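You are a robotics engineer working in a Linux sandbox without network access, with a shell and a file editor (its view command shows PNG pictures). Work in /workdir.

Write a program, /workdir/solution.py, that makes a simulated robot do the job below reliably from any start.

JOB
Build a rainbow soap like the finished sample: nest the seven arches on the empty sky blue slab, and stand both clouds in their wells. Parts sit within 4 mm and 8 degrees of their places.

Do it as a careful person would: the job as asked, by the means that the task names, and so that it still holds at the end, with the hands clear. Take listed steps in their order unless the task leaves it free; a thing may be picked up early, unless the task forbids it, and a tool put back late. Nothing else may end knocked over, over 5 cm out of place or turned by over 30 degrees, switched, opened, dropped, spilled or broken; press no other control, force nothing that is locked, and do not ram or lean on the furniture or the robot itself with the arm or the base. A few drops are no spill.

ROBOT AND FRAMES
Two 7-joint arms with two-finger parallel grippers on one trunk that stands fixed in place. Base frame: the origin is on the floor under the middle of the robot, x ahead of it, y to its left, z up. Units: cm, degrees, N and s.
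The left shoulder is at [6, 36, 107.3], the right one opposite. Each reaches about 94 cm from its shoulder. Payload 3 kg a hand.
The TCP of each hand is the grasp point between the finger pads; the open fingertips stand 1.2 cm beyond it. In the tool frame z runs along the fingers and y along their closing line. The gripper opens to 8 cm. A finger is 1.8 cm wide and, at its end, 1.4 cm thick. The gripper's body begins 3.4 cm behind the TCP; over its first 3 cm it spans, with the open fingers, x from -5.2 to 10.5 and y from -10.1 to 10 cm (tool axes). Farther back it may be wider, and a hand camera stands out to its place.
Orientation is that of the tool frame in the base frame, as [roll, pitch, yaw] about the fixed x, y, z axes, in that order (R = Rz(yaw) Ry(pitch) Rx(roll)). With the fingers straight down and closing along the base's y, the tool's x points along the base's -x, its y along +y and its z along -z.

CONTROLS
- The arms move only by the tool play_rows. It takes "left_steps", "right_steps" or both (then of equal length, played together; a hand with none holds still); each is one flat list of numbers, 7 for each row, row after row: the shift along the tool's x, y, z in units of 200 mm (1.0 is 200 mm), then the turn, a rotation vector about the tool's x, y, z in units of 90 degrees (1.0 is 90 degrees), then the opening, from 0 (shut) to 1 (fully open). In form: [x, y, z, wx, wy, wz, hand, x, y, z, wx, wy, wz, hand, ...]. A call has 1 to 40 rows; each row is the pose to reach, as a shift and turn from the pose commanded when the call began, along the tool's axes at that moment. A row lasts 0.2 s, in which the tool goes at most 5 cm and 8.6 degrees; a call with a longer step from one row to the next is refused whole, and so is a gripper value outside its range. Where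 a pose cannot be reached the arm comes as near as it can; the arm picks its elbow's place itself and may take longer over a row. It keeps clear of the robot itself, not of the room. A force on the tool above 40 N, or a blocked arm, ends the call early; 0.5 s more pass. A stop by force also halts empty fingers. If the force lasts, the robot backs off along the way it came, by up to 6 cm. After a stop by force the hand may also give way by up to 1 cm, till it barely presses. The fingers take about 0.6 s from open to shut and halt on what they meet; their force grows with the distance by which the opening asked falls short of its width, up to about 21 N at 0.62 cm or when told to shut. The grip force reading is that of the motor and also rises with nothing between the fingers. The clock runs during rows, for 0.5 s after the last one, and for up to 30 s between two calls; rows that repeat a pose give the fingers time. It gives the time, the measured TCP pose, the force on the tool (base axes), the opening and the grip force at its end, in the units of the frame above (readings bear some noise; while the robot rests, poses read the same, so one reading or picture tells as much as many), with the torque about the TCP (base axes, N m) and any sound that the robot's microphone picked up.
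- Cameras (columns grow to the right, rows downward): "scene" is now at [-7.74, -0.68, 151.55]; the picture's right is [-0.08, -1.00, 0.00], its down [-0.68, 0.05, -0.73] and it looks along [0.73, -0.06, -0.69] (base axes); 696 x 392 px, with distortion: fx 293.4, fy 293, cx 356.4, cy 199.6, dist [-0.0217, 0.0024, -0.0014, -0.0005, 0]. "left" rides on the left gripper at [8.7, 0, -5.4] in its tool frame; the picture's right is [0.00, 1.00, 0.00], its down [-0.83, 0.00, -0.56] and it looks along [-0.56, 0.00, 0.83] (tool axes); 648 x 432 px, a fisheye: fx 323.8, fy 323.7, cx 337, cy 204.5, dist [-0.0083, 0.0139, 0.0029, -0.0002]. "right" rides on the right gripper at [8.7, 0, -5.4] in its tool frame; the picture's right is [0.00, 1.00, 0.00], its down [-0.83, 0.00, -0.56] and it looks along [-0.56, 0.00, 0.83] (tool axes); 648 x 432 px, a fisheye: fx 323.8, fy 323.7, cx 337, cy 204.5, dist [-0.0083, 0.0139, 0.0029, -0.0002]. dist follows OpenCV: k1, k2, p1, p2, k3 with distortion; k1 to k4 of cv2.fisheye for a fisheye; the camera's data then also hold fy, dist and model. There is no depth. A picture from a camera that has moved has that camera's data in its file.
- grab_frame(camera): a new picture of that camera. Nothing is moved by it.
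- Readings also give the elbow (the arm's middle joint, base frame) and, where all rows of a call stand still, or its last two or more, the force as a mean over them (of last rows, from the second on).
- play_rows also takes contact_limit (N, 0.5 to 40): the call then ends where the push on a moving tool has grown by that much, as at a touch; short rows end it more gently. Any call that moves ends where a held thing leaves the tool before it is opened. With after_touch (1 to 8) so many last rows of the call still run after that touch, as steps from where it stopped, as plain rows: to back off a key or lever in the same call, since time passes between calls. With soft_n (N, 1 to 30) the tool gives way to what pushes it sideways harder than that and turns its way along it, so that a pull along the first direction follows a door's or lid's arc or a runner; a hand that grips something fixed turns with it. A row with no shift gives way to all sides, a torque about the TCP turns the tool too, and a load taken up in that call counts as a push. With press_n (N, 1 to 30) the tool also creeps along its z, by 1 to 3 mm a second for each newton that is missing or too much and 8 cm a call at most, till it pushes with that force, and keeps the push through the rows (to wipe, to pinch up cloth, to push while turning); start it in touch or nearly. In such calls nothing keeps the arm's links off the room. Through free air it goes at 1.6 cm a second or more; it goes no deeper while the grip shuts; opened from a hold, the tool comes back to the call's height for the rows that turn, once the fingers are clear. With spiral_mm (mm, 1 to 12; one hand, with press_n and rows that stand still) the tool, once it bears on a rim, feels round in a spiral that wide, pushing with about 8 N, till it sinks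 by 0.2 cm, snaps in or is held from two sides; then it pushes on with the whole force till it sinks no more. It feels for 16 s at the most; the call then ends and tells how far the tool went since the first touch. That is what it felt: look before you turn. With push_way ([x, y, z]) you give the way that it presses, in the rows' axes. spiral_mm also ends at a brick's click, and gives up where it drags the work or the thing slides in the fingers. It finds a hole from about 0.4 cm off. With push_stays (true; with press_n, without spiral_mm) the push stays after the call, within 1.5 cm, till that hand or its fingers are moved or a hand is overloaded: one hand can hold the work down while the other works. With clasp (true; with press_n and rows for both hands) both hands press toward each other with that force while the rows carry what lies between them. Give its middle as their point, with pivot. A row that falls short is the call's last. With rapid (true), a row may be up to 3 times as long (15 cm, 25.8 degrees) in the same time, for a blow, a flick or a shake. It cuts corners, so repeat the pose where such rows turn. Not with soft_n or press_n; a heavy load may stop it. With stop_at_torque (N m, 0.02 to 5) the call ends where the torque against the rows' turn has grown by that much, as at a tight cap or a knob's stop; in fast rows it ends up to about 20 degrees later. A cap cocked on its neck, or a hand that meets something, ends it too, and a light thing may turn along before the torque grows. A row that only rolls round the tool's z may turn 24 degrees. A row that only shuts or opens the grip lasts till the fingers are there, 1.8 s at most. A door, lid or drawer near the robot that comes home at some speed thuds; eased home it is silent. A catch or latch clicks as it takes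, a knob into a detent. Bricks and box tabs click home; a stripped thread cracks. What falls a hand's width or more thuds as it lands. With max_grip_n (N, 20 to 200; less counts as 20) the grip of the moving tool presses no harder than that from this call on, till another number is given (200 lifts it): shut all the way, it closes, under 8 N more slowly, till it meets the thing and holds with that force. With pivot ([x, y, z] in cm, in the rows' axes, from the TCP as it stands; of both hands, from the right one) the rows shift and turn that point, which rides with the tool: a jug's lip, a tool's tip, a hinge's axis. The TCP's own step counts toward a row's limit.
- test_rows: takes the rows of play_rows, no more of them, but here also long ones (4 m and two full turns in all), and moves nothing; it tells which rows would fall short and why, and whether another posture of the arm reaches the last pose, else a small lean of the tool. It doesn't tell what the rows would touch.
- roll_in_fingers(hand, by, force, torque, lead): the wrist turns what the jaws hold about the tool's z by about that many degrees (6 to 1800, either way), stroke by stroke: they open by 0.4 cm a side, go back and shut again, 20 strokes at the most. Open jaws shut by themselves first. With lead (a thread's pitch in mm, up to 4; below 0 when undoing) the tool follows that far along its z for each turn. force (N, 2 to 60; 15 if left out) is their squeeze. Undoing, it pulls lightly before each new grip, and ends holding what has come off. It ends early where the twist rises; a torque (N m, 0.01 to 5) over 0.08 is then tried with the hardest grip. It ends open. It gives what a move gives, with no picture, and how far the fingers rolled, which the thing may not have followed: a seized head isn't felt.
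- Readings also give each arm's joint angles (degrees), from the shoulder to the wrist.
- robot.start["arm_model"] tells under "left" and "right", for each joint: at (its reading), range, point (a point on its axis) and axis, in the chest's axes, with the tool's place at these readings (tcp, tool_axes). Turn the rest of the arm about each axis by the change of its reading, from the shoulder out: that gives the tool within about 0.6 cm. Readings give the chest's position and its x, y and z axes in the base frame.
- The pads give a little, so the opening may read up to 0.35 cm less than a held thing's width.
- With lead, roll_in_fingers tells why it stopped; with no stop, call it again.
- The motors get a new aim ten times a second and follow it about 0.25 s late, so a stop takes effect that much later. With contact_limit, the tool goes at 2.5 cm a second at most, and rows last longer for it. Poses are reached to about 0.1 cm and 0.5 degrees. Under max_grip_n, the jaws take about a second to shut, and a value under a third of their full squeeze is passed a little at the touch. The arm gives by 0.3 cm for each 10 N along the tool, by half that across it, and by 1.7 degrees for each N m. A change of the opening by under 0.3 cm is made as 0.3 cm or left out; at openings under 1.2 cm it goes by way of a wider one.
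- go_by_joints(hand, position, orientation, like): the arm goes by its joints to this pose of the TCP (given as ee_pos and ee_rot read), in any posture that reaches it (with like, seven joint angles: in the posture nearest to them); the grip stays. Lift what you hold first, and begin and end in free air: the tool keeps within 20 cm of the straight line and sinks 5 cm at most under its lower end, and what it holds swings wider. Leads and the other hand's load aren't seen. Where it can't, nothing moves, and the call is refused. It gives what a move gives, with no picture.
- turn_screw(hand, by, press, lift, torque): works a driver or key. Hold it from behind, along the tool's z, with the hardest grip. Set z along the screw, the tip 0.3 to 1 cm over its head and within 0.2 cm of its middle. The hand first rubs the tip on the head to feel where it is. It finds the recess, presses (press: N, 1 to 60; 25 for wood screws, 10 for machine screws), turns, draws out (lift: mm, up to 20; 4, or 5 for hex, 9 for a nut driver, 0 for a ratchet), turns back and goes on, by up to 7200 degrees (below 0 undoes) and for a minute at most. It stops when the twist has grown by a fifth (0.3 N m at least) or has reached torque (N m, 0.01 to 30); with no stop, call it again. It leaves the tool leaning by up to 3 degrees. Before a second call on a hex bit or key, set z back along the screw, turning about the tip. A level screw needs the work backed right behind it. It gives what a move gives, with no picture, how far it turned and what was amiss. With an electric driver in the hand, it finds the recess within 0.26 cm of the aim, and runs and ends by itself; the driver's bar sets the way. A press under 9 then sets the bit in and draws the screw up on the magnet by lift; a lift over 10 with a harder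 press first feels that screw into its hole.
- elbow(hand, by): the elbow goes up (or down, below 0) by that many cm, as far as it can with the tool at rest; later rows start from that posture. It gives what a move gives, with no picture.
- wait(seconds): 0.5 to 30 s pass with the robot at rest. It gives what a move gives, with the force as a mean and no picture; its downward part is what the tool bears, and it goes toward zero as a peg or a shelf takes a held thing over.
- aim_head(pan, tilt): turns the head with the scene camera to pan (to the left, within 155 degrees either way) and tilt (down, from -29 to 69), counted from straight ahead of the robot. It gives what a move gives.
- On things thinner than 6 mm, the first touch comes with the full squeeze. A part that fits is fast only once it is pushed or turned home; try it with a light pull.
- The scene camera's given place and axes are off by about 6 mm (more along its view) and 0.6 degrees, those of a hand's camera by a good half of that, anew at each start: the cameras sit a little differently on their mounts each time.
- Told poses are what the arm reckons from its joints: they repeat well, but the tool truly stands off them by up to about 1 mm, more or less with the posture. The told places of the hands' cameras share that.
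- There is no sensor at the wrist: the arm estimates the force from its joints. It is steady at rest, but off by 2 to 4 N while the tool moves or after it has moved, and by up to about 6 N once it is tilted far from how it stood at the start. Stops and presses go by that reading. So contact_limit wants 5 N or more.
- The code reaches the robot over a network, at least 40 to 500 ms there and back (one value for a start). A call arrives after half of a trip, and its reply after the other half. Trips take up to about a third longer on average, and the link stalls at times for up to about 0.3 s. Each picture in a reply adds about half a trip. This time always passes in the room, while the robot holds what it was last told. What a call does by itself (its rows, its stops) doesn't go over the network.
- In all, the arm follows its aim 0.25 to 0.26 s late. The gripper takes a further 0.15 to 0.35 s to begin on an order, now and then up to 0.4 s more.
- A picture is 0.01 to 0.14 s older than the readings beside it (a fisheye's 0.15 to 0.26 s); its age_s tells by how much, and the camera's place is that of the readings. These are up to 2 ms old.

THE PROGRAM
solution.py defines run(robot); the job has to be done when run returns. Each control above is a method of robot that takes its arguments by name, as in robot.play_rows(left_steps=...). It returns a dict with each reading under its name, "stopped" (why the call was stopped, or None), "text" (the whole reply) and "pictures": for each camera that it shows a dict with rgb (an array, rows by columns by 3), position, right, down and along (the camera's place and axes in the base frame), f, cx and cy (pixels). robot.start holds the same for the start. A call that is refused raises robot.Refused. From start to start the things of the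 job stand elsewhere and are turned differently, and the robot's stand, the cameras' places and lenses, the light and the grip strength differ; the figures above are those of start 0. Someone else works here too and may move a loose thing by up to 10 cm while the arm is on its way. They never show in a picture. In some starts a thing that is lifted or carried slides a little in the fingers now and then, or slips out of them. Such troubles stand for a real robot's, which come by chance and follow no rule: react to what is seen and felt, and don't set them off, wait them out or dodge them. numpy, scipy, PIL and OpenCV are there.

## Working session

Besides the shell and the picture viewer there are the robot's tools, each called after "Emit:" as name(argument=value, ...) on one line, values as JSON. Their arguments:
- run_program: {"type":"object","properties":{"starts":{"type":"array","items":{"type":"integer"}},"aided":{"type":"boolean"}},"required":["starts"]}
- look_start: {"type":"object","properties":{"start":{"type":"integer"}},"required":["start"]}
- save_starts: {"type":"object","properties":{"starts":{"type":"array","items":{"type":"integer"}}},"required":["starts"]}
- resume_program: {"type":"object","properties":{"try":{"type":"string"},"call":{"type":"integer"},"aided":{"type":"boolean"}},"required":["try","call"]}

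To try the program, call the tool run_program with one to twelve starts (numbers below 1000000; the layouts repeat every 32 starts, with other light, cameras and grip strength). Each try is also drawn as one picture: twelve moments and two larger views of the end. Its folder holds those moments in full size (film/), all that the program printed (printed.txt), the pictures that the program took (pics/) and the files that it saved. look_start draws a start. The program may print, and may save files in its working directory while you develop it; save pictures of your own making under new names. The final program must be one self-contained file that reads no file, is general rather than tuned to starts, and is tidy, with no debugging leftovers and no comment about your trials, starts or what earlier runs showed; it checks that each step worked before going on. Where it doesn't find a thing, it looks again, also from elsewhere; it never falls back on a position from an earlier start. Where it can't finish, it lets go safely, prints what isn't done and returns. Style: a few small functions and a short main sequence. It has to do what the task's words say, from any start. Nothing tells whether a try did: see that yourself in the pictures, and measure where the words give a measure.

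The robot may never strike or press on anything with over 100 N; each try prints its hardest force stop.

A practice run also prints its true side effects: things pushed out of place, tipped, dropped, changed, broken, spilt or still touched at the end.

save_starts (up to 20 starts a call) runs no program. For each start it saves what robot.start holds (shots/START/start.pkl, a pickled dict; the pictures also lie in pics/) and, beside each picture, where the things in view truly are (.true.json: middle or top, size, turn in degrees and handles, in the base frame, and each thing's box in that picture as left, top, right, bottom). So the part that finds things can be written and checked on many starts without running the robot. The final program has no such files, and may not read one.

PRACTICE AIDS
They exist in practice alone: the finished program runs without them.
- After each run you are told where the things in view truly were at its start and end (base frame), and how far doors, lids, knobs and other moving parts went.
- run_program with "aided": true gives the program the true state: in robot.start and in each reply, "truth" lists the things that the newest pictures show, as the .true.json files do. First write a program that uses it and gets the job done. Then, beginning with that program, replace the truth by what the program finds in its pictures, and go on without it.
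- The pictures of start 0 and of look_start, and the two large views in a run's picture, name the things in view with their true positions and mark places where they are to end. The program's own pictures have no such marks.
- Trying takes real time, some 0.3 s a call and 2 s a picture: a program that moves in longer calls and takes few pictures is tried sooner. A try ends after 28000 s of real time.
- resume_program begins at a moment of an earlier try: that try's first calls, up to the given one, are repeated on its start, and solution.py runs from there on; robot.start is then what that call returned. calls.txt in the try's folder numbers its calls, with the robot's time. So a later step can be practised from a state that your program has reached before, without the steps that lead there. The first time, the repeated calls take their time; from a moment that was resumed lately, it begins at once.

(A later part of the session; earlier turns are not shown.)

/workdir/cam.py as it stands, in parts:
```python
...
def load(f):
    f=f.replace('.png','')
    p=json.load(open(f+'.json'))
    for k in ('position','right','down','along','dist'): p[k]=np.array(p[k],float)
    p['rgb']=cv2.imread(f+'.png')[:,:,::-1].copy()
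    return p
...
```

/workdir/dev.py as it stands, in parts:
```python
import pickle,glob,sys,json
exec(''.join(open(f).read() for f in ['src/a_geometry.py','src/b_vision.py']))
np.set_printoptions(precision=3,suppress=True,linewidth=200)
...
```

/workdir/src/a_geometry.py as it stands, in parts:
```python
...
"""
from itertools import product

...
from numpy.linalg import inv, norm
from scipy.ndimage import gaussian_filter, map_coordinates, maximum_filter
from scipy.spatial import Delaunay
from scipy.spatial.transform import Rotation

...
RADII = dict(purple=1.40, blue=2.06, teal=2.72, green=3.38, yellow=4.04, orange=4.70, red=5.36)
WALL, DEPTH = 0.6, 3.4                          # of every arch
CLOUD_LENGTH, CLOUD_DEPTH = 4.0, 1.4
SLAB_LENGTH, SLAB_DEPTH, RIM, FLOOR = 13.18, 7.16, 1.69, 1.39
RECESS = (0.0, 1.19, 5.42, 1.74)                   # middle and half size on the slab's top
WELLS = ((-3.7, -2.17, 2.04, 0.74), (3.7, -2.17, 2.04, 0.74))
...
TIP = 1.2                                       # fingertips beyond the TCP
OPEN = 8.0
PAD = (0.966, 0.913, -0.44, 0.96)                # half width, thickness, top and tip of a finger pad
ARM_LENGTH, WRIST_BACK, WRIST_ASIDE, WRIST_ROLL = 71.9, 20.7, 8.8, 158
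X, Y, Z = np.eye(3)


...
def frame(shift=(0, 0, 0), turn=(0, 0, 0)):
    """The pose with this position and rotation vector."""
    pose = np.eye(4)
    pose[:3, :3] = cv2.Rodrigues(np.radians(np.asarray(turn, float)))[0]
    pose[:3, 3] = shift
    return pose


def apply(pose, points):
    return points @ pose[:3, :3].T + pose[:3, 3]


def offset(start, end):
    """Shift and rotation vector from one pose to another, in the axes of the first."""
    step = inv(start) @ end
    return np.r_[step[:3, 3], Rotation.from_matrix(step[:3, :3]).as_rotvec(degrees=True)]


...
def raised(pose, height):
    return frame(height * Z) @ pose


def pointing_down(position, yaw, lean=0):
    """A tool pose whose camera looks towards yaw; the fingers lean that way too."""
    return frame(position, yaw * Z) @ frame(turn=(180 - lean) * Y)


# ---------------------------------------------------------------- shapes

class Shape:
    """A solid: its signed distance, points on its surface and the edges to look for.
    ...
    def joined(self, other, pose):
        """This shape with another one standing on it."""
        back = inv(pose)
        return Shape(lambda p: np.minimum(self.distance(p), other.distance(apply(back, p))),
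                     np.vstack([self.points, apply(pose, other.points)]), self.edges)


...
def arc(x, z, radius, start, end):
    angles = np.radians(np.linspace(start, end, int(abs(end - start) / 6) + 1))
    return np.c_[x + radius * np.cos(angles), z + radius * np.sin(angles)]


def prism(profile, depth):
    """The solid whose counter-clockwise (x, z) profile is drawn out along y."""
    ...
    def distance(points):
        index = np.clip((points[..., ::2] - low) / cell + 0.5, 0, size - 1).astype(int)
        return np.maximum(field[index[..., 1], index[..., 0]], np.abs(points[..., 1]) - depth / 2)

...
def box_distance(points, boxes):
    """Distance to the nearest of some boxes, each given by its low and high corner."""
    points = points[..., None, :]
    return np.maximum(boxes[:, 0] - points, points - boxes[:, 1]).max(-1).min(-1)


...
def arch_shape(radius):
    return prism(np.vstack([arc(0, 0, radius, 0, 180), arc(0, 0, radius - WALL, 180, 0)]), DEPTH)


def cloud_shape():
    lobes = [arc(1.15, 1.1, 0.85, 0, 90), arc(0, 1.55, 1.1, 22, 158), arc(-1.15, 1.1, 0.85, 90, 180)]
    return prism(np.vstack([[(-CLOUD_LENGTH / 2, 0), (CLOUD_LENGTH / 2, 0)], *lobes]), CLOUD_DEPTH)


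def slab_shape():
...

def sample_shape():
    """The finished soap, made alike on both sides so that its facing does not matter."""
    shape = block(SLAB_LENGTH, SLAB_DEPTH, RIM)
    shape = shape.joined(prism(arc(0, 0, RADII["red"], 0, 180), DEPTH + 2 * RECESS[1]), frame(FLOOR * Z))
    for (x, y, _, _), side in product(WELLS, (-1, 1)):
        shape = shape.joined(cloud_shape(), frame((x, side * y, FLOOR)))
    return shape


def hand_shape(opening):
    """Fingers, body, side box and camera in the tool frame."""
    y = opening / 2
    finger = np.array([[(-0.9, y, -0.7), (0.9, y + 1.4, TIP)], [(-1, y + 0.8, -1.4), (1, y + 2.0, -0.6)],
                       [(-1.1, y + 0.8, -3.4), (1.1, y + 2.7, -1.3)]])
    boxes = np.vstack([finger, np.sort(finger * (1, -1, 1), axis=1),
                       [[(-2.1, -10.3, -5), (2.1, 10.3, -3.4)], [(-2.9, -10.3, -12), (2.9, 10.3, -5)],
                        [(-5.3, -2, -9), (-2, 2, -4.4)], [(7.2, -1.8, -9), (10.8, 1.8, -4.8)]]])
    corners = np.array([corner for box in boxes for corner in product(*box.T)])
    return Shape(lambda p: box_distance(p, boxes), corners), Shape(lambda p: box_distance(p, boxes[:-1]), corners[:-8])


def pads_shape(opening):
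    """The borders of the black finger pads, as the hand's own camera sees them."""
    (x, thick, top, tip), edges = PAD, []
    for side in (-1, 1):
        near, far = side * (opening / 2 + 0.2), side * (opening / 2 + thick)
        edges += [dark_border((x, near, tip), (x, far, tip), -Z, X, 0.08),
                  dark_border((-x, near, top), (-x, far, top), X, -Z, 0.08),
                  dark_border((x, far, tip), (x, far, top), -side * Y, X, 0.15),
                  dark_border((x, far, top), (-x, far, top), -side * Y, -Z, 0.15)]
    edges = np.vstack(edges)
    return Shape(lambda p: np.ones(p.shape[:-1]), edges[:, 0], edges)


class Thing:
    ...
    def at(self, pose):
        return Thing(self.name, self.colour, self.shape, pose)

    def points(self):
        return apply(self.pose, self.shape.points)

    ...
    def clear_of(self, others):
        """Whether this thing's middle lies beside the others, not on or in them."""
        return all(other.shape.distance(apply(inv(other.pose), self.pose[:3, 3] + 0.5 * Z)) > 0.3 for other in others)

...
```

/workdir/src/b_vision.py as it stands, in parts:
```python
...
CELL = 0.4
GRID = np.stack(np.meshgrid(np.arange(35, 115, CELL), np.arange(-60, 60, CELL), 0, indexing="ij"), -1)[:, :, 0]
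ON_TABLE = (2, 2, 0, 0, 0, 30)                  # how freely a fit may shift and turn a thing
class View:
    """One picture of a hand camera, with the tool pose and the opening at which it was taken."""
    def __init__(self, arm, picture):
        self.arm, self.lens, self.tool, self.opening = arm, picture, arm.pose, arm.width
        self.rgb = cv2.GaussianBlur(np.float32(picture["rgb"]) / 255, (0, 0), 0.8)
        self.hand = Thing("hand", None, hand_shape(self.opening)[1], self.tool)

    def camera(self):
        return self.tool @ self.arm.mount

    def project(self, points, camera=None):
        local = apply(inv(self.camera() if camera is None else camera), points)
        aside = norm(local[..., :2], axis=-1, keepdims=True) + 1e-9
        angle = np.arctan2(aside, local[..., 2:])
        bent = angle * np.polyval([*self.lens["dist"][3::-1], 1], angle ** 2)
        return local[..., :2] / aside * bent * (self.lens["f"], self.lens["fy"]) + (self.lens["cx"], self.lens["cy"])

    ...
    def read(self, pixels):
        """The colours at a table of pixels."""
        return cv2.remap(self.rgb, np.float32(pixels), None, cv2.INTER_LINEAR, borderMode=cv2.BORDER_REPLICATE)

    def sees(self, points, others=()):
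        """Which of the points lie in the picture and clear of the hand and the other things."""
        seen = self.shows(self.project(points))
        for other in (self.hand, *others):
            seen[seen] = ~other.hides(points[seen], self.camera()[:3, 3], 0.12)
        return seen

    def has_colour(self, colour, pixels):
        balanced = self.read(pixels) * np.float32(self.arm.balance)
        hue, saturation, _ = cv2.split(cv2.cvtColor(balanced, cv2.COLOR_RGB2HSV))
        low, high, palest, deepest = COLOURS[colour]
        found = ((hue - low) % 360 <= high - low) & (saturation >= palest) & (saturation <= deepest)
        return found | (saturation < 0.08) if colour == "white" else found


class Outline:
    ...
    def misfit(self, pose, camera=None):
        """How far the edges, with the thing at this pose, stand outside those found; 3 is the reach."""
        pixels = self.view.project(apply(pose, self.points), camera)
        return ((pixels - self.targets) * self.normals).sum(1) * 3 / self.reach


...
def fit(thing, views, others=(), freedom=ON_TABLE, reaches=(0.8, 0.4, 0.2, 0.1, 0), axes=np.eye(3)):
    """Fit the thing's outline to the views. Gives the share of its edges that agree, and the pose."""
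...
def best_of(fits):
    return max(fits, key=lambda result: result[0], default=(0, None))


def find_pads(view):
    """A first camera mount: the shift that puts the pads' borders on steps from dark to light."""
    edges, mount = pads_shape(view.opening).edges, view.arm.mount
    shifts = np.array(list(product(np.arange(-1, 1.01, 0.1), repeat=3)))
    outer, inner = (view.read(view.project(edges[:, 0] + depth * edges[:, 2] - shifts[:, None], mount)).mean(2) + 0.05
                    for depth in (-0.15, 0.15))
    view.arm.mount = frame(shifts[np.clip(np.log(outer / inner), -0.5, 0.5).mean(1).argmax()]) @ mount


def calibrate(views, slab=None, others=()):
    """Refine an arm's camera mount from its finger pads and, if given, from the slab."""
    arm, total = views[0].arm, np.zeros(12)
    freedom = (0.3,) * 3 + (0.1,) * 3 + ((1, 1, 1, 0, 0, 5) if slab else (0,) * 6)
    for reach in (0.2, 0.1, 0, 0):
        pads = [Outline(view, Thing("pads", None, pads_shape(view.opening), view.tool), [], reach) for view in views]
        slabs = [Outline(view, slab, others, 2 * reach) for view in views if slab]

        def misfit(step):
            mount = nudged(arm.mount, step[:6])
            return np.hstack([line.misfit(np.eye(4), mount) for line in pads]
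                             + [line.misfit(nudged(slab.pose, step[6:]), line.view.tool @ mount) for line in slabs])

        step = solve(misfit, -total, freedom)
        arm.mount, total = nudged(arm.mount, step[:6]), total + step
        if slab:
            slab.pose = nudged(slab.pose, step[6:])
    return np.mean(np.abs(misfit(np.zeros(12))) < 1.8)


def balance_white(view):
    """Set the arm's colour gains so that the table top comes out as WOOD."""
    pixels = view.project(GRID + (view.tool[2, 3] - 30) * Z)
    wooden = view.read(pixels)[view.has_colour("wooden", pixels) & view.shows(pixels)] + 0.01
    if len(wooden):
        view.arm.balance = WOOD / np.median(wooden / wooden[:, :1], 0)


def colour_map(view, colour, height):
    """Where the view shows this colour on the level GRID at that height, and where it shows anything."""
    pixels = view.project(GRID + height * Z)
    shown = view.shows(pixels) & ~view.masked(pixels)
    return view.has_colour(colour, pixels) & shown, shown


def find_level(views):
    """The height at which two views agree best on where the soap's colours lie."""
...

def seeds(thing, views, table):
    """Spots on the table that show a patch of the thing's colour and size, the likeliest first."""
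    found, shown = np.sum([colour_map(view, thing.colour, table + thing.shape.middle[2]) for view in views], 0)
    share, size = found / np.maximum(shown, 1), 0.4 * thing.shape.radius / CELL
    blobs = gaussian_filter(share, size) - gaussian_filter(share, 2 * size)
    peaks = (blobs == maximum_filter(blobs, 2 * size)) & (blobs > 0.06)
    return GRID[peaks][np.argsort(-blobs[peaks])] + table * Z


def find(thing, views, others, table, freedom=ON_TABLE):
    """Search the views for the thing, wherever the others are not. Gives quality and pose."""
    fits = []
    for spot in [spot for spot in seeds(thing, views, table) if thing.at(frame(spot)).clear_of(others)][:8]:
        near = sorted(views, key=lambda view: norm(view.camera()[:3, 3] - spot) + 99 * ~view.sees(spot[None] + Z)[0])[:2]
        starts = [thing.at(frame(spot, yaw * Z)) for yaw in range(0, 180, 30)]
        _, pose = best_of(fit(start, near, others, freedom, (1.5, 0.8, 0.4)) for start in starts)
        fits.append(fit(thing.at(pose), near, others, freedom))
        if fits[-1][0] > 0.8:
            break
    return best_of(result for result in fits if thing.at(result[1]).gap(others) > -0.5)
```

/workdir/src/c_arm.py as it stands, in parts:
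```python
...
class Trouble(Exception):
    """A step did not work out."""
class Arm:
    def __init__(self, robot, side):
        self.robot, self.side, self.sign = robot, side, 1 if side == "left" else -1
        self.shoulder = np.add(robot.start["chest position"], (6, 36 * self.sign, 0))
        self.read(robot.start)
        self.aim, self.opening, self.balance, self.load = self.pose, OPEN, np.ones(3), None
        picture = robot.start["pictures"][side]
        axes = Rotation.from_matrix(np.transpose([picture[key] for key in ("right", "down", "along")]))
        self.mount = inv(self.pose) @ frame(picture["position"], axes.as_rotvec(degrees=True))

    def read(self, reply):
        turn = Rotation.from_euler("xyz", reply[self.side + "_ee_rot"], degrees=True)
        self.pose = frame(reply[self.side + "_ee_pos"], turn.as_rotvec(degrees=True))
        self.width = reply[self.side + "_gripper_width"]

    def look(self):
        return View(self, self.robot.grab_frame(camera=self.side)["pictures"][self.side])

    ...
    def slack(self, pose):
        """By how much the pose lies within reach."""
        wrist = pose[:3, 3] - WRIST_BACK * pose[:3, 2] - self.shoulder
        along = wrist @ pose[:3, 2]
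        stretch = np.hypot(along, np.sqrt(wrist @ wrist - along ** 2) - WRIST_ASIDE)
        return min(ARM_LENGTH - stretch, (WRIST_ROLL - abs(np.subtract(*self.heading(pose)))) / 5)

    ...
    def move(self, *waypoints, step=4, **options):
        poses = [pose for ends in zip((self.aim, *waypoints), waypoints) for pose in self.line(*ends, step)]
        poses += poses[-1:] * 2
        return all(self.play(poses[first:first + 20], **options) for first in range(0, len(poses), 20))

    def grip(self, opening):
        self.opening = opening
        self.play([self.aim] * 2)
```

View /workdir/v/a.png

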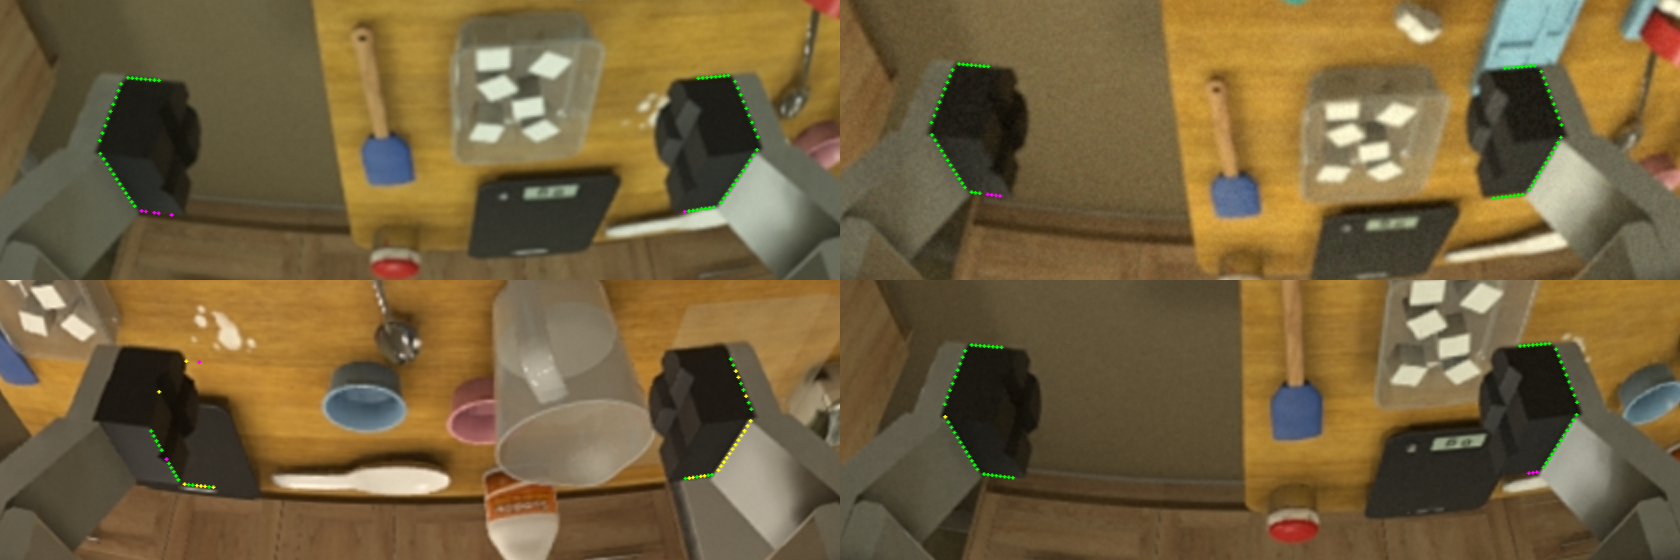

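```bash
cd /workdir && python3 - <<'E'
s=open('src/a_geometry.py').read()
old=s[s.index("def sample_shape():"):s.index("def hand_shape(")]
new='''def soap_shape(parts):
    """The slab with these parts in their seats."""
    shape = slab_shape()
    for part in [part for part in parts if part.radius][-1:]:
        shape = shape.joined(prism(arc(0, 0, part.radius, 0, 180), DEPTH), part.seat)
    for part in [part for part in parts if not part.radius]:
        shape = shape.joined(part.shape, part.seat)
    return shape


'''
s=s.replace(old,new)
s=s.replace('''def hand_shape(opening):
    """Fingers, body, side box and camera in the tool frame."""''','''def hand_shape(opening, with_camera=True):
    """Fingers, body, side box and camera in the tool frame."""''')
old=s[s.index("    corners = np.array([corner for box"):s.index("def pads_shape(")]
s=s.replace(old,'''    boxes = boxes if with_camera else boxes[:-1]
    return Shape(lambda p: box_distance(p, boxes), np.array([corner for box in boxes for corner in product(*box.T)]))


''')
s+='''

class Part(Thing):
    """An arch (with its radius) or a cloud, and its seat on the slab."""

    def __init__(self, colour, hole):
        self.radius, self.hole, self.placed = RADII.get(colour), hole, False
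        self.seat = frame((*hole[:2], FLOOR))
        if self.radius:
            super().__init__(colour + " arch", colour, arch_shape(self.radius))
            self.width, self.foot = DEPTH, np.array([self.radius, DEPTH / 2])
        else:
            super().__init__("cloud", colour, cloud_shape())
            self.width, self.foot = CLOUD_LENGTH, np.array([CLOUD_LENGTH, CLOUD_DEPTH]) / 2

    def grasp(self, lean):
        """The tool's pose on the part: on an arch's two faces, or on a cloud's two ends."""
        if self.radius:
            return pointing_down((0, 0, 0), 0, lean) @ frame(-(self.radius - BITE + TIP) * Z)
        return pointing_down(0.9 * Z, 90, lean) @ frame(-1.1 * Z)
'''
s=s.replace("OPEN = 8.0\n","OPEN = 8.0\nBITE = 0.55                                     # how far the fingertips reach over an arch's wall\n")
s=s.replace("X, Y, Z = np.eye(3)\n","X, Y, Z = np.eye(3)\n")
s=s.replace('''# ---------------------------------------------------------------- shapes
''','''FACINGS = (frame(), frame(turn=180 * Z))


# ---------------------------------------------------------------- shapes
''')
open('src/a_geometry.py','w').write(s)

s=open('src/b_vision.py').read()
s=s.replace('''        self.hand = Thing("hand", None, hand_shape(self.opening)[1], self.tool)
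''','''        self.hand = Thing("hand", None, hand_shape(self.opening, with_camera=False), self.tool)
''')
old=s[s.index("def find_pads(view):"):s.index("def calibrate(")]
s=s.replace(old,'''def find_pads(views):
    """A first camera mount: the shift that puts the pads' borders on steps from dark to light."""
    arm, shifts, score = views[0].arm, np.array(list(product(np.arange(-1, 1.01, 0.1), repeat=3))), 0
    for view in views:
        edges = pads_shape(view.opening).edges
        pixels = (view.project(edges[:, 0] + depth * edges[:, 2] - shifts[:, None], arm.mount) for depth in (-0.15, 0.15))
        outer, inner = (view.read(at).mean(2) + 0.05 for at in pixels)
        score += np.clip(np.log(outer / inner), -0.3, 0.3).mean(1)
    arm.mount = frame(shifts[score.argmax()]) @ arm.mount


''')
s=s.replace("    return np.mean(np.abs(misfit(np.zeros(12))) < 1.8)\n","")
old=s[s.index("def find(thing, views"):]
s=s.replace(old,'''def candidates(thing, views, others, level, freedom=ON_TABLE):
    """Fits of the thing, standing at that level, wherever its colour shows and the others are not."""
    spots = [spot for spot in seeds(thing, views, level) if thing.at(frame(spot)).clear_of(others)]
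    for spot in spots[:3 if thing.colour != "white" else 10]:
        near = sorted(views, key=lambda view: norm(view.camera()[:3, 3] - spot) + 99 * ~view.sees(spot[None] + Z)[0])[:2]
        starts = [thing.at(frame(spot, yaw * Z)) for yaw in range(0, 180, 30)]
        _, pose = best_of(fit(start, near, others, freedom, (1.5, 0.8, 0.4)) for start in starts)
        quality, pose = fit(thing.at(pose), near, others, freedom)
        if thing.at(pose).gap(others) > -0.5:
            yield quality, pose


def colour_share(thing, views):
    """How much of the thing's own colour the views show along the rim of a slab at its pose."""
    rim = apply(thing.pose, np.array([(x, y, RIM) for x, y in product((-6, 6), np.arange(-3, 3.1, 0.5))]
                                     + [(x, y, RIM) for x, y in product(np.arange(-6, 6.1, 0.5), (-3.2, 3.2))]))
    found = [view.has_colour(thing.colour, view.project(rim)[None])[0][view.sees(rim, [thing.at(raised(thing.pose, -0.3))])]
             for view in views]
    return np.hstack(found).sum() / max(len(np.hstack(found)), 20)
''')
s=s.replace("def seeds(thing, views, table):","def seeds(thing, views, level):").replace("table + thing.shape.middle[2]","level + thing.shape.middle[2]").replace("np.argsort(-blobs[peaks])] + table * Z","np.argsort(-blobs[peaks])] + level * Z")
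open('src/b_vision.py','w').write(s)

s=open('src/c_arm.py').read()
s=s.replace("self.aim, self.opening, self.balance, self.load = self.pose, OPEN, np.ones(3), None","self.aim, self.opening, self.balance = self.pose, OPEN, np.ones(3)\n        self.load = self.held = None                # the part in the fingers, and its pose in the tool frame\n        self.rest = pointing_down(self.shoulder + (38, 4 * self.sign, 2), 0)")
s=s.replace('''        self.mount = inv(self.pose) @ frame(picture["position"], axes.as_rotvec(degrees=True))
''','''        self.mount = inv(self.pose) @ frame(picture["position"], axes.as_rotvec(degrees=True))
        self.first_view = View(self, picture)
''')
s=s.replace('''        self.width = reply[self.side + "_gripper_width"]
''','''        self.width = reply[self.side + "_gripper_width"]
        if self.load:
            self.load.pose = self.pose @ self.held
''')
s=s.replace('''        self.read(robot.start)
        self.aim, self.opening, self.balance = self.pose, OPEN, np.ones(3)
        self.load = self.held = None                # the part in the fingers, and its pose in the tool frame
''','''        self.load = self.held = None                # the part in the fingers, and its pose in the tool frame
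        self.read(robot.start)
        self.aim, self.opening, self.balance = self.pose, OPEN, np.ones(3)
''')
open('src/c_arm.py','w').write(s)
E
cat > src/d_bench.py <<'E'


# ---------------------------------------------------------------- the table and what is on it

SURVEYS = ((64, -18, 2, -15), (50, -30, -6, -20), (72, -10, -8, 0), (60, 0, -6, -10))  # from the shoulder; lean
GOOD = 0.42                                     # the least share of agreeing edges in a true fit
CLUTTER_HEIGHT = 4.8                            # taken for anything on the table that is not soap
LEANS = (0, -8, 8, -15, 15, -22, 22, -30, 30, -38, 38)


class Bench:
    def __init__(self, robot):
        self.arms = [Arm(robot, side) for side in ("right", "left")]
        self.parts = [Part(colour, RECESS) for colour in RADII] + [Part("white", well) for well in WELLS]
        self.slab = Thing("slab", "sky", slab_shape())
        self.sample = Thing("sample", "sky", soap_shape(self.parts))
        self.table = self.clutter = self.room = None

    def things(self):
        return [self.sample, self.slab, *(part for part in self.parts[::-1] if not part.placed)]

    def others(self, *these):
        return [thing for thing in self.things() if thing.pose is not None and thing not in these]

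    def missing(self):
        return [thing for thing in self.things() if thing.pose is None]

    def mark(self, part, placed):
        part.placed = placed
        self.slab.shape = soap_shape([part for part in self.parts if part.placed])

    # -- moving about

    def above(self, arm, tool):
        """The tool pose, raised if need be so that hand and load pass over everything."""
        lowest = tool[2, 3] - TIP - 0.5
        if arm.load:
            lowest = min(lowest, apply(tool @ arm.held, arm.load.shape.points)[:, 2].min())
        return raised(tool, max(0, self.table + FLOOR + RADII["red"] + 0.9 - lowest)) if self.table else tool

    def travel(self, arm, goal):
        """Go over to above the goal, once the other arm is out of the way."""
        for other in self.arms:
            if other is not arm and norm(offset(other.aim, other.rest)[:3]) > 1:
                other.move(self.above(other, other.aim), other.rest)
        if not arm.move(self.above(arm, arm.aim), self.above(arm, goal)):
            raise Trouble(f"the {arm.side} hand did not get there")

    # -- finding things

    def survey(self):
        """Look down on the table, from more and more places, until nothing is missing."""
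        views, slab_lost = [], self.slab.pose is None
        for ahead, aside, up, lean in SURVEYS:
            for arm in self.arms:
                arm.move(self.above(arm, arm.aim), pointing_down(arm.shoulder + (ahead, aside * arm.sign, up), 0, lean))
            views += [arm.look() for arm in self.arms]
            if self.table is None:
                self.get_bearings(views)
            for thing in self.missing():
                self.search(thing, views)
            if not self.missing():
                break
        self.map_clutter(views)
        if slab_lost and self.slab.pose is not None:
            self.inspect_slab()

    def get_bearings(self, views):
        for view in views:
            balance_white(view)
            find_pads([view, view.arm.first_view])
            calibrate([view, view.arm.first_view])
        self.table = find_level(views) - 1.2
        views += [arm.first_view for arm in self.arms]

    def search(self, thing, views):
        others = self.others()
        if thing is self.sample:
            red = self.parts[len(RADII) - 1]
            arches = candidates(red, views, others, self.table + FLOOR, (2, 2, 1, 0, 0, 30))
            poses = [(quality, pose @ facing @ inv(red.seat)) for (quality, pose), facing in product(arches, FACINGS)]
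            fits = [(quality * colour_share(thing.at(pose), views), pose) for quality, pose in poses]
        else:
            fits = candidates(thing, views, others, self.table, (2, 2, 1, 0, 0, 30) if thing is self.slab else ON_TABLE)
        quality, pose = best_of(fits)
        log("search", thing, quality, pose)
        if quality > GOOD:
            thing.pose = pose
            self.table = pose[2, 3] if thing is self.slab else self.table

    def map_clutter(self, views):
        """Note where the table is covered by other things than soap, or is not seen at all."""
        bare = np.any([colour_map(view, "wood", self.table)[0] for view in views], 0)
        for thing in self.others():
            flat = (thing.points()[:, :2] - GRID[0, 0, :2]) / CELL
            cover = cv2.fillConvexPoly(np.zeros(bare.shape, np.uint8), cv2.convexHull(np.int32(flat[:, ::-1] + 0.5)), 1)
            bare |= maximum_filter(cover, 5) > 0
        covered = cv2.morphologyEx(np.uint8(~bare), cv2.MORPH_OPEN, np.ones((4, 4)))
        self.room = CELL * cv2.distanceTransform(1 - covered, cv2.DIST_L2, 5)
        self.clutter = GRID[::2, ::2][covered[::2, ::2] > 0] + (self.table + CLUTTER_HEIGHT) * Z

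    def inspect_slab(self):
        """Look at the slab from near by: which way it faces, how high the table is, how the camera sits."""
        middle, self.slab.pose, guess = self.slab.pose[:3, 3], None, self.slab.pose
        arm, views = min(self.arms, key=lambda arm: norm(arm.shoulder - middle)), []
        way = (middle - arm.shoulder)[:2]
        spot = np.r_[middle[:2] - way / norm(way) * max(2, norm(way) - 77), self.table + 13]
        for turn in (-75, 0, 75):
            self.travel(arm, pointing_down(spot, np.degrees(np.arctan2(*way[::-1])) + turn))
            views.append(arm.look())
        quality, pose = best_of(fit(self.slab.at(guess @ facing), views, self.others(), (2, 2, 1, 0, 0, 30))
                                for facing in FACINGS)
        log("inspect", self.slab, quality, pose)
        if quality < GOOD:
            raise Trouble("the slab is not where it was")
        self.slab.pose = pose
        calibrate(views, self.slab, self.others(self.slab))
        self.table = self.slab.pose[2, 3]
        for thing in self.others():
            thing.pose[2, 3] = thing.pose[2, 3] if thing is arm.load else self.table

    def locate(self, thing, view):
        """Measure a thing anew in a view from near by."""
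        start = raised(thing.pose, self.table - thing.pose[2, 3])
        quality, pose = fit(thing.at(start), [view], self.others(thing), (2, 2, 0.01, 0, 0, 30))
        log("locate", thing, quality, pose, view)
        thing.pose = pose if quality > GOOD else None
        if thing.pose is None:
            raise Trouble(f"the {thing.name} is not where it was")

    # -- planning

    def risk(self, arm, tool, opening, *ignored):
        """How near the hand comes to the end of its reach or to things; infinite if it is too near."""
        if arm.slack(tool) < 0.6:
            return np.inf
        hand = Thing("hand", None, hand_shape(opening), tool)
        gap = min(hand.gap(self.others(*ignored)), hand.points()[:, 2].min() - self.table + 0.2)
        near = self.clutter[norm(self.clutter - tool[:3, 3], axis=1) < 14]
        clutter = hand.shape.distance(apply(inv(tool), near)).min(initial=1)
        return np.inf if gap < 0.1 else 3 * max(0, 0.6 - gap) + max(0, 0.3 - clutter) + 0.5 / arm.slack(tool)

    def routes(self, part, start, goal):
        """The ways to take the part from start to goal in one grip: (risk, arm, grasp, goal), the best first."""
        found = []
        for arm, lean in product(self.arms, LEANS):
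            grasp = part.grasp(lean)
            taking, facing = min((self.risk(arm, start @ facing @ grasp, part.width + SPARE, part), k)
                                 for k, facing in enumerate(FACINGS))
            if taking < np.inf:
                leaving, turn = min((self.risk(arm, goal @ facing @ grasp, part.width + LET_GO, part), k)
                                    for k, facing in enumerate(FACINGS))
                found.append((taking + leaving + abs(lean) / 40, arm, FACINGS[facing] @ grasp, FACINGS[turn] @ FACINGS[facing]))
        return sorted((route for route in found if route[0] < np.inf), key=lambda route: route[0])

    def free_spots(self, part, avoid=()):
        """Poses on bare table with room around the part, those that both arms reach easily first."""
        spots = GRID[::5, ::5][self.room[::5, ::5] > part.foot[0] + 1.5] + self.table * Z
        far = np.max([norm(spots - arm.shoulder, axis=1) for arm in self.arms], 0)
        others = [*self.others(part), *avoid]
        for spot, yaw in product(spots[np.argsort(np.maximum(far, 70) + 0.3 * norm(spots - part.pose[:3, 3], axis=1))],
                                 (90, 0, 45, 135)):
            if part.at(frame(spot)).clear_of(others) and part.at(frame(spot, yaw * Z)).gap(others) > 2.4:
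                yield frame(spot, yaw * Z)
E
cat > src/e_work.py <<'E'


# ---------------------------------------------------------------- handling

def take(bench, arm, part, grasp):
    """Pick the part up, measuring it from above and again just over it."""
    arm.grip(part.width + SPARE)
    bench.travel(arm, part.pose @ grasp)
    bench.locate(part, arm.look())
    if bench.risk(arm, part.pose @ grasp, arm.opening, part) == np.inf:
        raise Trouble(f"the {part.name} needs another grip")
    ease(arm, bench.above(arm, part.pose @ grasp), raised(part.pose @ grasp, 3 if part.colour == "white" else 1.8))
    bench.locate(part, arm.look())
    ease(arm, raised(part.pose @ grasp, 1), part.pose @ grasp)
    arm.grip(0)
    if abs(arm.width - part.width + 0.1) > 0.35:
        arm.grip(part.width + SPARE)
        raise Trouble(f"the fingers missed the {part.name}")
    held = inv(arm.pose) @ part.pose
    held[1, 3] = 0
    arm.load, arm.held = part, frame(held[:3, 3]) @ frame(turn=offset(inv(grasp), held)[3:] * 0) @ np.diag([1., 1, 1, 1]) @ frame(turn=offset(frame(), inv(grasp))[3:])
    log("taken", part, 0, arm.pose @ arm.held, arm.look())


def ease(arm, *waypoints, step=0.5):
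    """Move slowly, and stop at a touch."""
    if not arm.move(*waypoints, step=step, contact_limit=TOUCH):
        raise Trouble(f"the {arm.side} hand met something")


def check_load(bench, arm, view):
    """Measure how the part sits in the fingers."""
    part = arm.load
    quality, pose = fit(part, [view], bench.others(part), (0.5, 0.05, 0.5, 0.5 if part.radius else 3, 5, 0.5),
                        (0.4, 0.2, 0.1, 0), arm.pose[:3, :3])
    log("load", part, quality, pose, view, offset(arm.pose, arm.pose @ inv(part.pose) @ pose) if 0 else np.r_[(pose[:3, 3] - part.pose[:3, 3]), offset(part.pose, pose)[3:]])
    if arm.width < part.width - 0.6:
        part.pose = arm.load = None
        raise Trouble(f"the {part.name} slipped out")


def way_in(part, corner):
    """Poses from the seat by which a part goes in: one corner first, which finds the walls by touch."""
    snug = np.abs(part.hole[2:] - part.foot) < 0.2
    pivot, tilt = np.r_[corner * part.foot, 0], np.degrees(np.arctan(0.2 / part.foot)) * corner * snug

    def pose(x, y, z, tilted):
        turn = frame(turn=tilted[0] * tilt[0] * Y) @ frame(turn=-tilted[1] * tilt[1] * X)
        return frame(pivot + np.r_[corner * snug * (x, y), z]) @ turn @ frame(-pivot)

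    along = [pose(0.13, -0.17, 0.05, (1, 1)), pose(0.07, -0.17, 0.05, (0, 1))] if snug[0] else []
    return [pose(-0.17, -0.17, 0.8, (1, 1)), pose(-0.17, -0.17, 0.05, (1, 1)), *along,
            pose(0.07, 0.13, 0.05, (0, 1)), pose(0.07, 0.07, 0.05, (0, 0)), pose(0.07, 0.07, -0.02, (0, 0))]


def seat(bench, arm, facing):
    """Set the held part into its seat and let go."""
    part, slab = arm.load, bench.slab

    def tool(pose):
        return slab.pose @ part.seat @ pose @ facing @ inv(arm.held)

    def look():
        view = arm.look()
        check_load(bench, arm, view)
        bench.locate(slab, view)

    bench.travel(arm, tool(frame()))
    look()
    ease(arm, bench.above(arm, tool(frame())), tool(frame((0, 0 if part.radius else -0.3, 2.2))))
    look()
    corner = np.sign(apply(inv(slab.pose @ part.seat), arm.shoulder)[:2])
    corner[1] = corner[1] if part.radius else -1
    path = [tool(pose) for pose in way_in(part, corner)]
    ease(arm, path[0])
    ease(arm, *(pose for pose in path[1:] for _ in range(3)), step=0.3)
    log("seated", part, 0, part.pose, None, offset(path[-1], arm.pose))
    let_go(arm)
    view = arm.look()
    bench.locate(slab, view)
    quality, pose = fit(part, [view], bench.others(part), (0.5, 0.5, 0.3, 5, 3, 5), (0.4, 0.2, 0.1, 0))
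    log("verify", part, quality, pose, view, offset(slab.pose @ part.seat @ facing, pose))
    bench.mark(part, True)


def let_go(arm):
    part, arm.load = arm.load, None
    arm.grip(part.width + LET_GO)


def set_down(bench, arm, goal):
    """Stand the held part on the table."""
    bench.travel(arm, goal @ inv(arm.held))
    check_load(bench, arm, arm.look())
    arm.move(bench.above(arm, goal @ inv(arm.held)), goal @ inv(arm.held), step=0.5, contact_limit=TOUCH)
    let_go(arm)


def shift(bench, part, avoid=()):
    """Move the part to a free spot from which it can be seated."""
    for spot in islice(bench.free_spots(part, avoid), 60):
        routes = bench.routes(part, part.pose, spot)
        if routes and (avoid or bench.routes(part, spot, bench.slab.pose @ part.seat)):
            _, arm, grasp, facing = routes[0]
            take(bench, arm, part, grasp)
            return set_down(bench, arm, spot @ facing)
    raise Trouble(f"there is no way to bring the {part.name} to its seat")


def add(bench, part):
    routes = bench.routes(part, part.pose, bench.slab.pose @ part.seat)
    log("routes", part, len(routes), None, None, [(round(r[0], 2), r[1].side) for r in routes[:2]])
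    if not routes:
        return shift(bench, part)
    _, arm, grasp, facing = routes[0]
    take(bench, arm, part, grasp)
    seat(bench, arm, facing)


def run(robot):
    bench = Bench(robot)
    for part in bench.parts:
        for _ in range(4):
            try:
                if bench.missing():
                    bench.survey()
                add(bench, part)
            except Trouble as trouble:
                print(trouble)
                if any(arm.load for arm in bench.arms):
                    return
            if part.placed:
                break
        else:
            return
    for arm in bench.arms:
        arm.move(bench.above(arm, arm.aim), arm.rest)
E
python3 - <<'E'
s=open('/workdir/src/a_geometry.py').read()
s=s.replace("from itertools import product","from itertools import islice, product").replace("from scipy.spatial import Delaunay\n","").replace("gaussian_filter, map_coordinates, maximum_filter","gaussian_filter, maximum_filter")
s=s.replace("OPEN = 8.0\n","OPEN = 8.0\nSPARE, LET_GO = 1.2, 0.8                        # opening beyond a part's width, to take it and to leave it\nTOUCH = 8                                       # N\n")
open('/workdir/src/a_geometry.py','w').write(s)
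s=open('/workdir/src/e_work.py').read()
old=s[s.index("    held = inv(arm.pose) @ part.pose\n"):s.index('    log("taken"')]
s=s.replace(old,'''    slip = offset(grasp, inv(part.pose) @ arm.pose) * (1, 0, 1, 0, 1, 0)        # the pads square the rest up
    arm.load, arm.held = part, inv(grasp @ frame(slip[:3], slip[3:]))
''')
s=s.replace("offset(arm.pose, arm.pose @ inv(part.pose) @ pose) if 0 else np.r_[(pose[:3, 3] - part.pose[:3, 3]), offset(part.pose, pose)[3:]]","offset(part.pose, pose)")
open('/workdir/src/e_work.py','w').write(s)
E
cat > tail.py <<'E'


# ================= development only
import pickle as _pickle, time as _time
_L = dict(views=[], log=[], truth=[], t0=_time.process_time(), time=0)
def _f(a): return '[' + ' '.join('%.2f' % v for v in a) + ']'
def log(tag, thing, quality, pose, view=None, extra=None):
    s = '%5.0f %s %s q%.2f' % (_L['time'], tag, thing.name, quality)
    if pose is not None:
        c = apply(pose, thing.shape.middle); y = np.degrees(np.arctan2(pose[1, 0], pose[0, 0]))
        s += ' %s %.1f' % (_f(pose[:3, 3]), y)
        key = dict(slab='slab', sample='finished', cloud='cloud').get(thing.name, thing.colour + ' soap arch')
        T = [t for t in _L['truth'] if key in t['name']]
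        if T:
            t = min(T, key=lambda t: norm(t['centre'] - c))
            s += ' err %s %.1f tilt %s' % (_f(c - t['centre']), (y - t['yaw'] + 90) % 180 - 90, t['tilt'])
    if extra is not None: s += ' ' + (_f(extra) if isinstance(extra, np.ndarray) else str(extra))
    if view is not None: s += ' v%d' % view.n
    print(s)
    _L['log'].append((tag, thing.name, quality, pose, getattr(view, 'n', None)))
class _Robot:
    def __init__(s, r): s.r = r; s.start = r.start; s.Refused = r.Refused
    def __getattr__(s, k):
        def f(**a):
            r = getattr(s.r, k)(**a)
            if r.get('truth') and k == 'grab_frame':
                names = {t['name'] for t in r['truth']}
                _L['truth'] = [t for t in _L['truth'] if t['name'] not in names] + r['truth']
            _L['time'] = r.get('time', _L['time'])
            if r.get('stopped'): print('   STOP', r['stopped'])
            for line in r.get('text', '').split('\n'):
                if 'sound' in line or 'reach' in line: print('   TEXT', line[:200])
            return r
        return f
_look = Arm.look
def _look2(arm):
    v = _look(arm); v.n = len(_L['views'])
    _L['views'].append(dict(side=arm.side, tool=v.tool, opening=v.opening, mount=arm.mount, balance=arm.balance, truth=_L['truth'], held=arm.held if arm.load else None, load=arm.load and arm.load.name,
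                            lens={k: (cv2.imencode('.png', x)[1] if k == 'rgb' else x) for k, x in v.lens.items()}))
    return v
Arm.look = _look2
_run = run
def run(robot):
    try:
        _run(_Robot(robot))
    finally:
        print('cpu', round(_time.process_time() - _L['t0']))
        _pickle.dump(dict(views=_L['views'], log=_L['log']), open('log.pkl', 'wb'))
E
cat > mk.sh <<'E'
#!/bin/bash
cd /workdir; cat src/*.py tail.py > solution.py; python3 -m pyflakes solution.py 2>/dev/null; python3 -c "import ast;ast.parse(open('solution.py').read())"
E
chmod +x mk.sh; ./mk.sh; wc -l solution.py
```

```text
894 solution.py
```

Emit:
run_program(starts=[3], aided=true)

```text
start 3: the program ran to its end; ended at 299 s after 161 calls; force stops 0; side effects: none; picture: runs/010_start3/film.png
truly, at the start (base frame, cm): sky blue soap slab middle [78.5, -14.5, 77.1], turned -90.0 degrees; purple soap arch middle [81.7, -25.2, 76.7], turned -170.0 degrees; blue soap arch middle [66.5, 3.4, 77.0], turned -20.0 degrees; teal soap arch middle [80.5, -33.0, 77.4], turned 109.0 degrees; green soap arch middle [62.4, -9.5, 77.7], turned -78.0 degrees; yellow soap arch middle [70.8, -33.8, 78.0], turned -121.0 degrees; orange soap arch middle [65.6, -21.0, 78.4], turned -114.0 degrees; red soap arch middle [63.8, 14.7, 78.7], turned 92.0 degrees; soap cloud middle [72.0, -0.8, 77.3], turned 72.0 degrees; soap cloud middle [69.9, -7.0, 77.3], turned -19.0 degrees; sample sign middle [72.2, 7.6, 77.1], turned -90.0 degrees; finished rainbow soap middle [79.8, 6.1, 79.4], turned -84.0 degrees
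truly, at the end (base frame, cm): sky blue soap slab middle [77.6, -14.9, 77.1], turned -87.0 degrees; purple soap arch middle [78.8, -14.9, 78.1], turned 93.0 degrees; blue soap arch middle [78.9, -14.9, 78.4], turned 93.0 degrees; teal soap arch middle [78.9, -14.9, 78.8], turned 92.0 degrees; green soap arch middle [78.9, -14.9, 79.1], turned -88.0 degrees; yellow soap arch middle [78.8, -14.9, 79.4], turned -88.0 degrees; orange soap arch middle [78.9, -14.9, 79.8], turned -88.0 degrees; red soap arch middle [78.9, -14.9, 80.1], turned 93.0 degrees; soap cloud middle [75.4, -11.3, 78.7], turned 92.0 degrees; soap cloud middle [75.7, -18.7, 78.7], turned 93.0 degrees
0] 91.7 err [-0.02 -0.13 -2.12] -0.3 tilt 0 [0.08 0.07 -0.06 0.30 -0.10 -0.11]
  227 locate slab q0.91 [77.80 -14.62 76.05] -88.2 err [0.10 -0.02 2.00] -0.2 tilt 0 v46
  227 verify red arch q0.96 [79.05 -14.57 77.38] 91.8 err [0.05 0.01 -0.04] -0.2 tilt 0 [0.01 -0.06 -0.07 -0.08 -0.32 -0.01] v46
  227 routes cloud q12.00 [(np.float64(1.31), 'right'), (np.float64(1.32), 'right')]
  233 locate cloud q0.95 [72.06 -0.78 76.06] 72.0 err [0.06 0.02 0.09] -0.0 tilt 0 v47
  237 locate cloud q0.95 [72.04 -0.79 76.06] 71.2 err [0.04 0.01 0.08] -0.8 tilt 0 v48
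  242 taken cloud q0.00 [72.03 -0.80 76.06] 71.1 err [0.03 0.10 -0.02] 0.1 tilt 0 v49
  244 load cloud q0.92 [75.57 -11.02 83.71] 91.6 err [-0.04 -0.03 0.04] -0.4 tilt 0 [-0.01 -0.03 0.00 -0.31 -0.31 -0.02] v50
  244 locate slab q0.84 [77.77 -14.59 76.05] -88.3 err [0.07 0.01 2.32] -0.3 tilt 0 v50
  247 load cloud q0.93 [75.24 -11.03 79.67] 91.5 err [0.03 -0.04 0.09] -0.5 tilt 0 [-0.01 -0.02 0.01 -0.59 -0.11 0.03] v51
  247 locate slab q0.81 [77.80 -14.60 76.05] -88.4 err [0.10 -0.00 2.33] -0.4 tilt 0 v51
  256 seated cloud q0.00 [75.43 -11.10 77.51] 91.8 err [0.23 -0.10 -2.07] -0.2 tilt 0 [0.02 -0.06 -0.09 -0.03 -0.10 -0.18]
  258 locate slab q0.82 [77.81 -14.77 76.05] -88.0 err [0.11 0.03 2.32] -0.0 tilt 0 v52
  258 verify cloud q0.93 [75.48 -11.11 77.49] 91.6 err [-0.03 -0.01 0.11] -0.4 tilt 0 [0.03 0.04 0.05 -0.40 0.04 -0.34] v52
  258 routes cloud q3.00 [(np.float64(2.38), 'right'), (np.float64(2.41), 'right')]
  263 locate cloud q1.00 [69.94 -6.99 76.06] -19.1 err [0.04 0.01 0.09] -0.1 tilt 0 v53
  267 locate cloud q1.00 [69.95 -7.00 76.06] -19.2 err [0.05 0.00 0.08] -0.2 tilt 0 v54
  271 taken cloud q0.00 [69.92 -6.99 76.06] -19.1 err [0.02 0.01 -0.02] -0.1 tilt 0 v55
  276 load cloud q1.00 [75.70 -18.61 83.66] 91.8 err [0.00 -0.01 -0.02] -0.2 tilt 0 [0.00 0.05 -0.10 0.13 0.23 0.01] v56
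  276 locate slab q0.91 [77.84 -14.73 76.08] -87.6 err [0.14 0.07 2.36] 0.4 tilt 0 v56
  279 load cloud q1.00 [75.46 -18.56 79.61] 92.3 err [0.07 0.05 0.03] 0.3 tilt 1 [0.00 0.04 -0.09 0.18 0.15 0.05] v57
  279 locate slab q0.92 [77.84 -14.75 76.07] -87.5 err [0.14 0.05 2.34] 0.5 tilt 0 v57
  288 seated cloud q0.00 [75.77 -18.71 77.50] 92.5 err [0.37 -0.11 -2.08] 0.5 tilt 1 [0.02 0.09 -0.06 0.00 -0.00 -0.01]
  290 locate slab q0.97 [77.77 -14.85 76.07] -87.4 err [0.17 0.05 2.34] -0.4 tilt 0 v58
  290 verify cloud q1.00 [75.81 -18.70 77.52] 93.1 err [0.11 0.00 0.14] 0.1 tilt 0 [-0.05 -0.04 0.06 0.16 -0.08 0.47] v58
cpu 26
```

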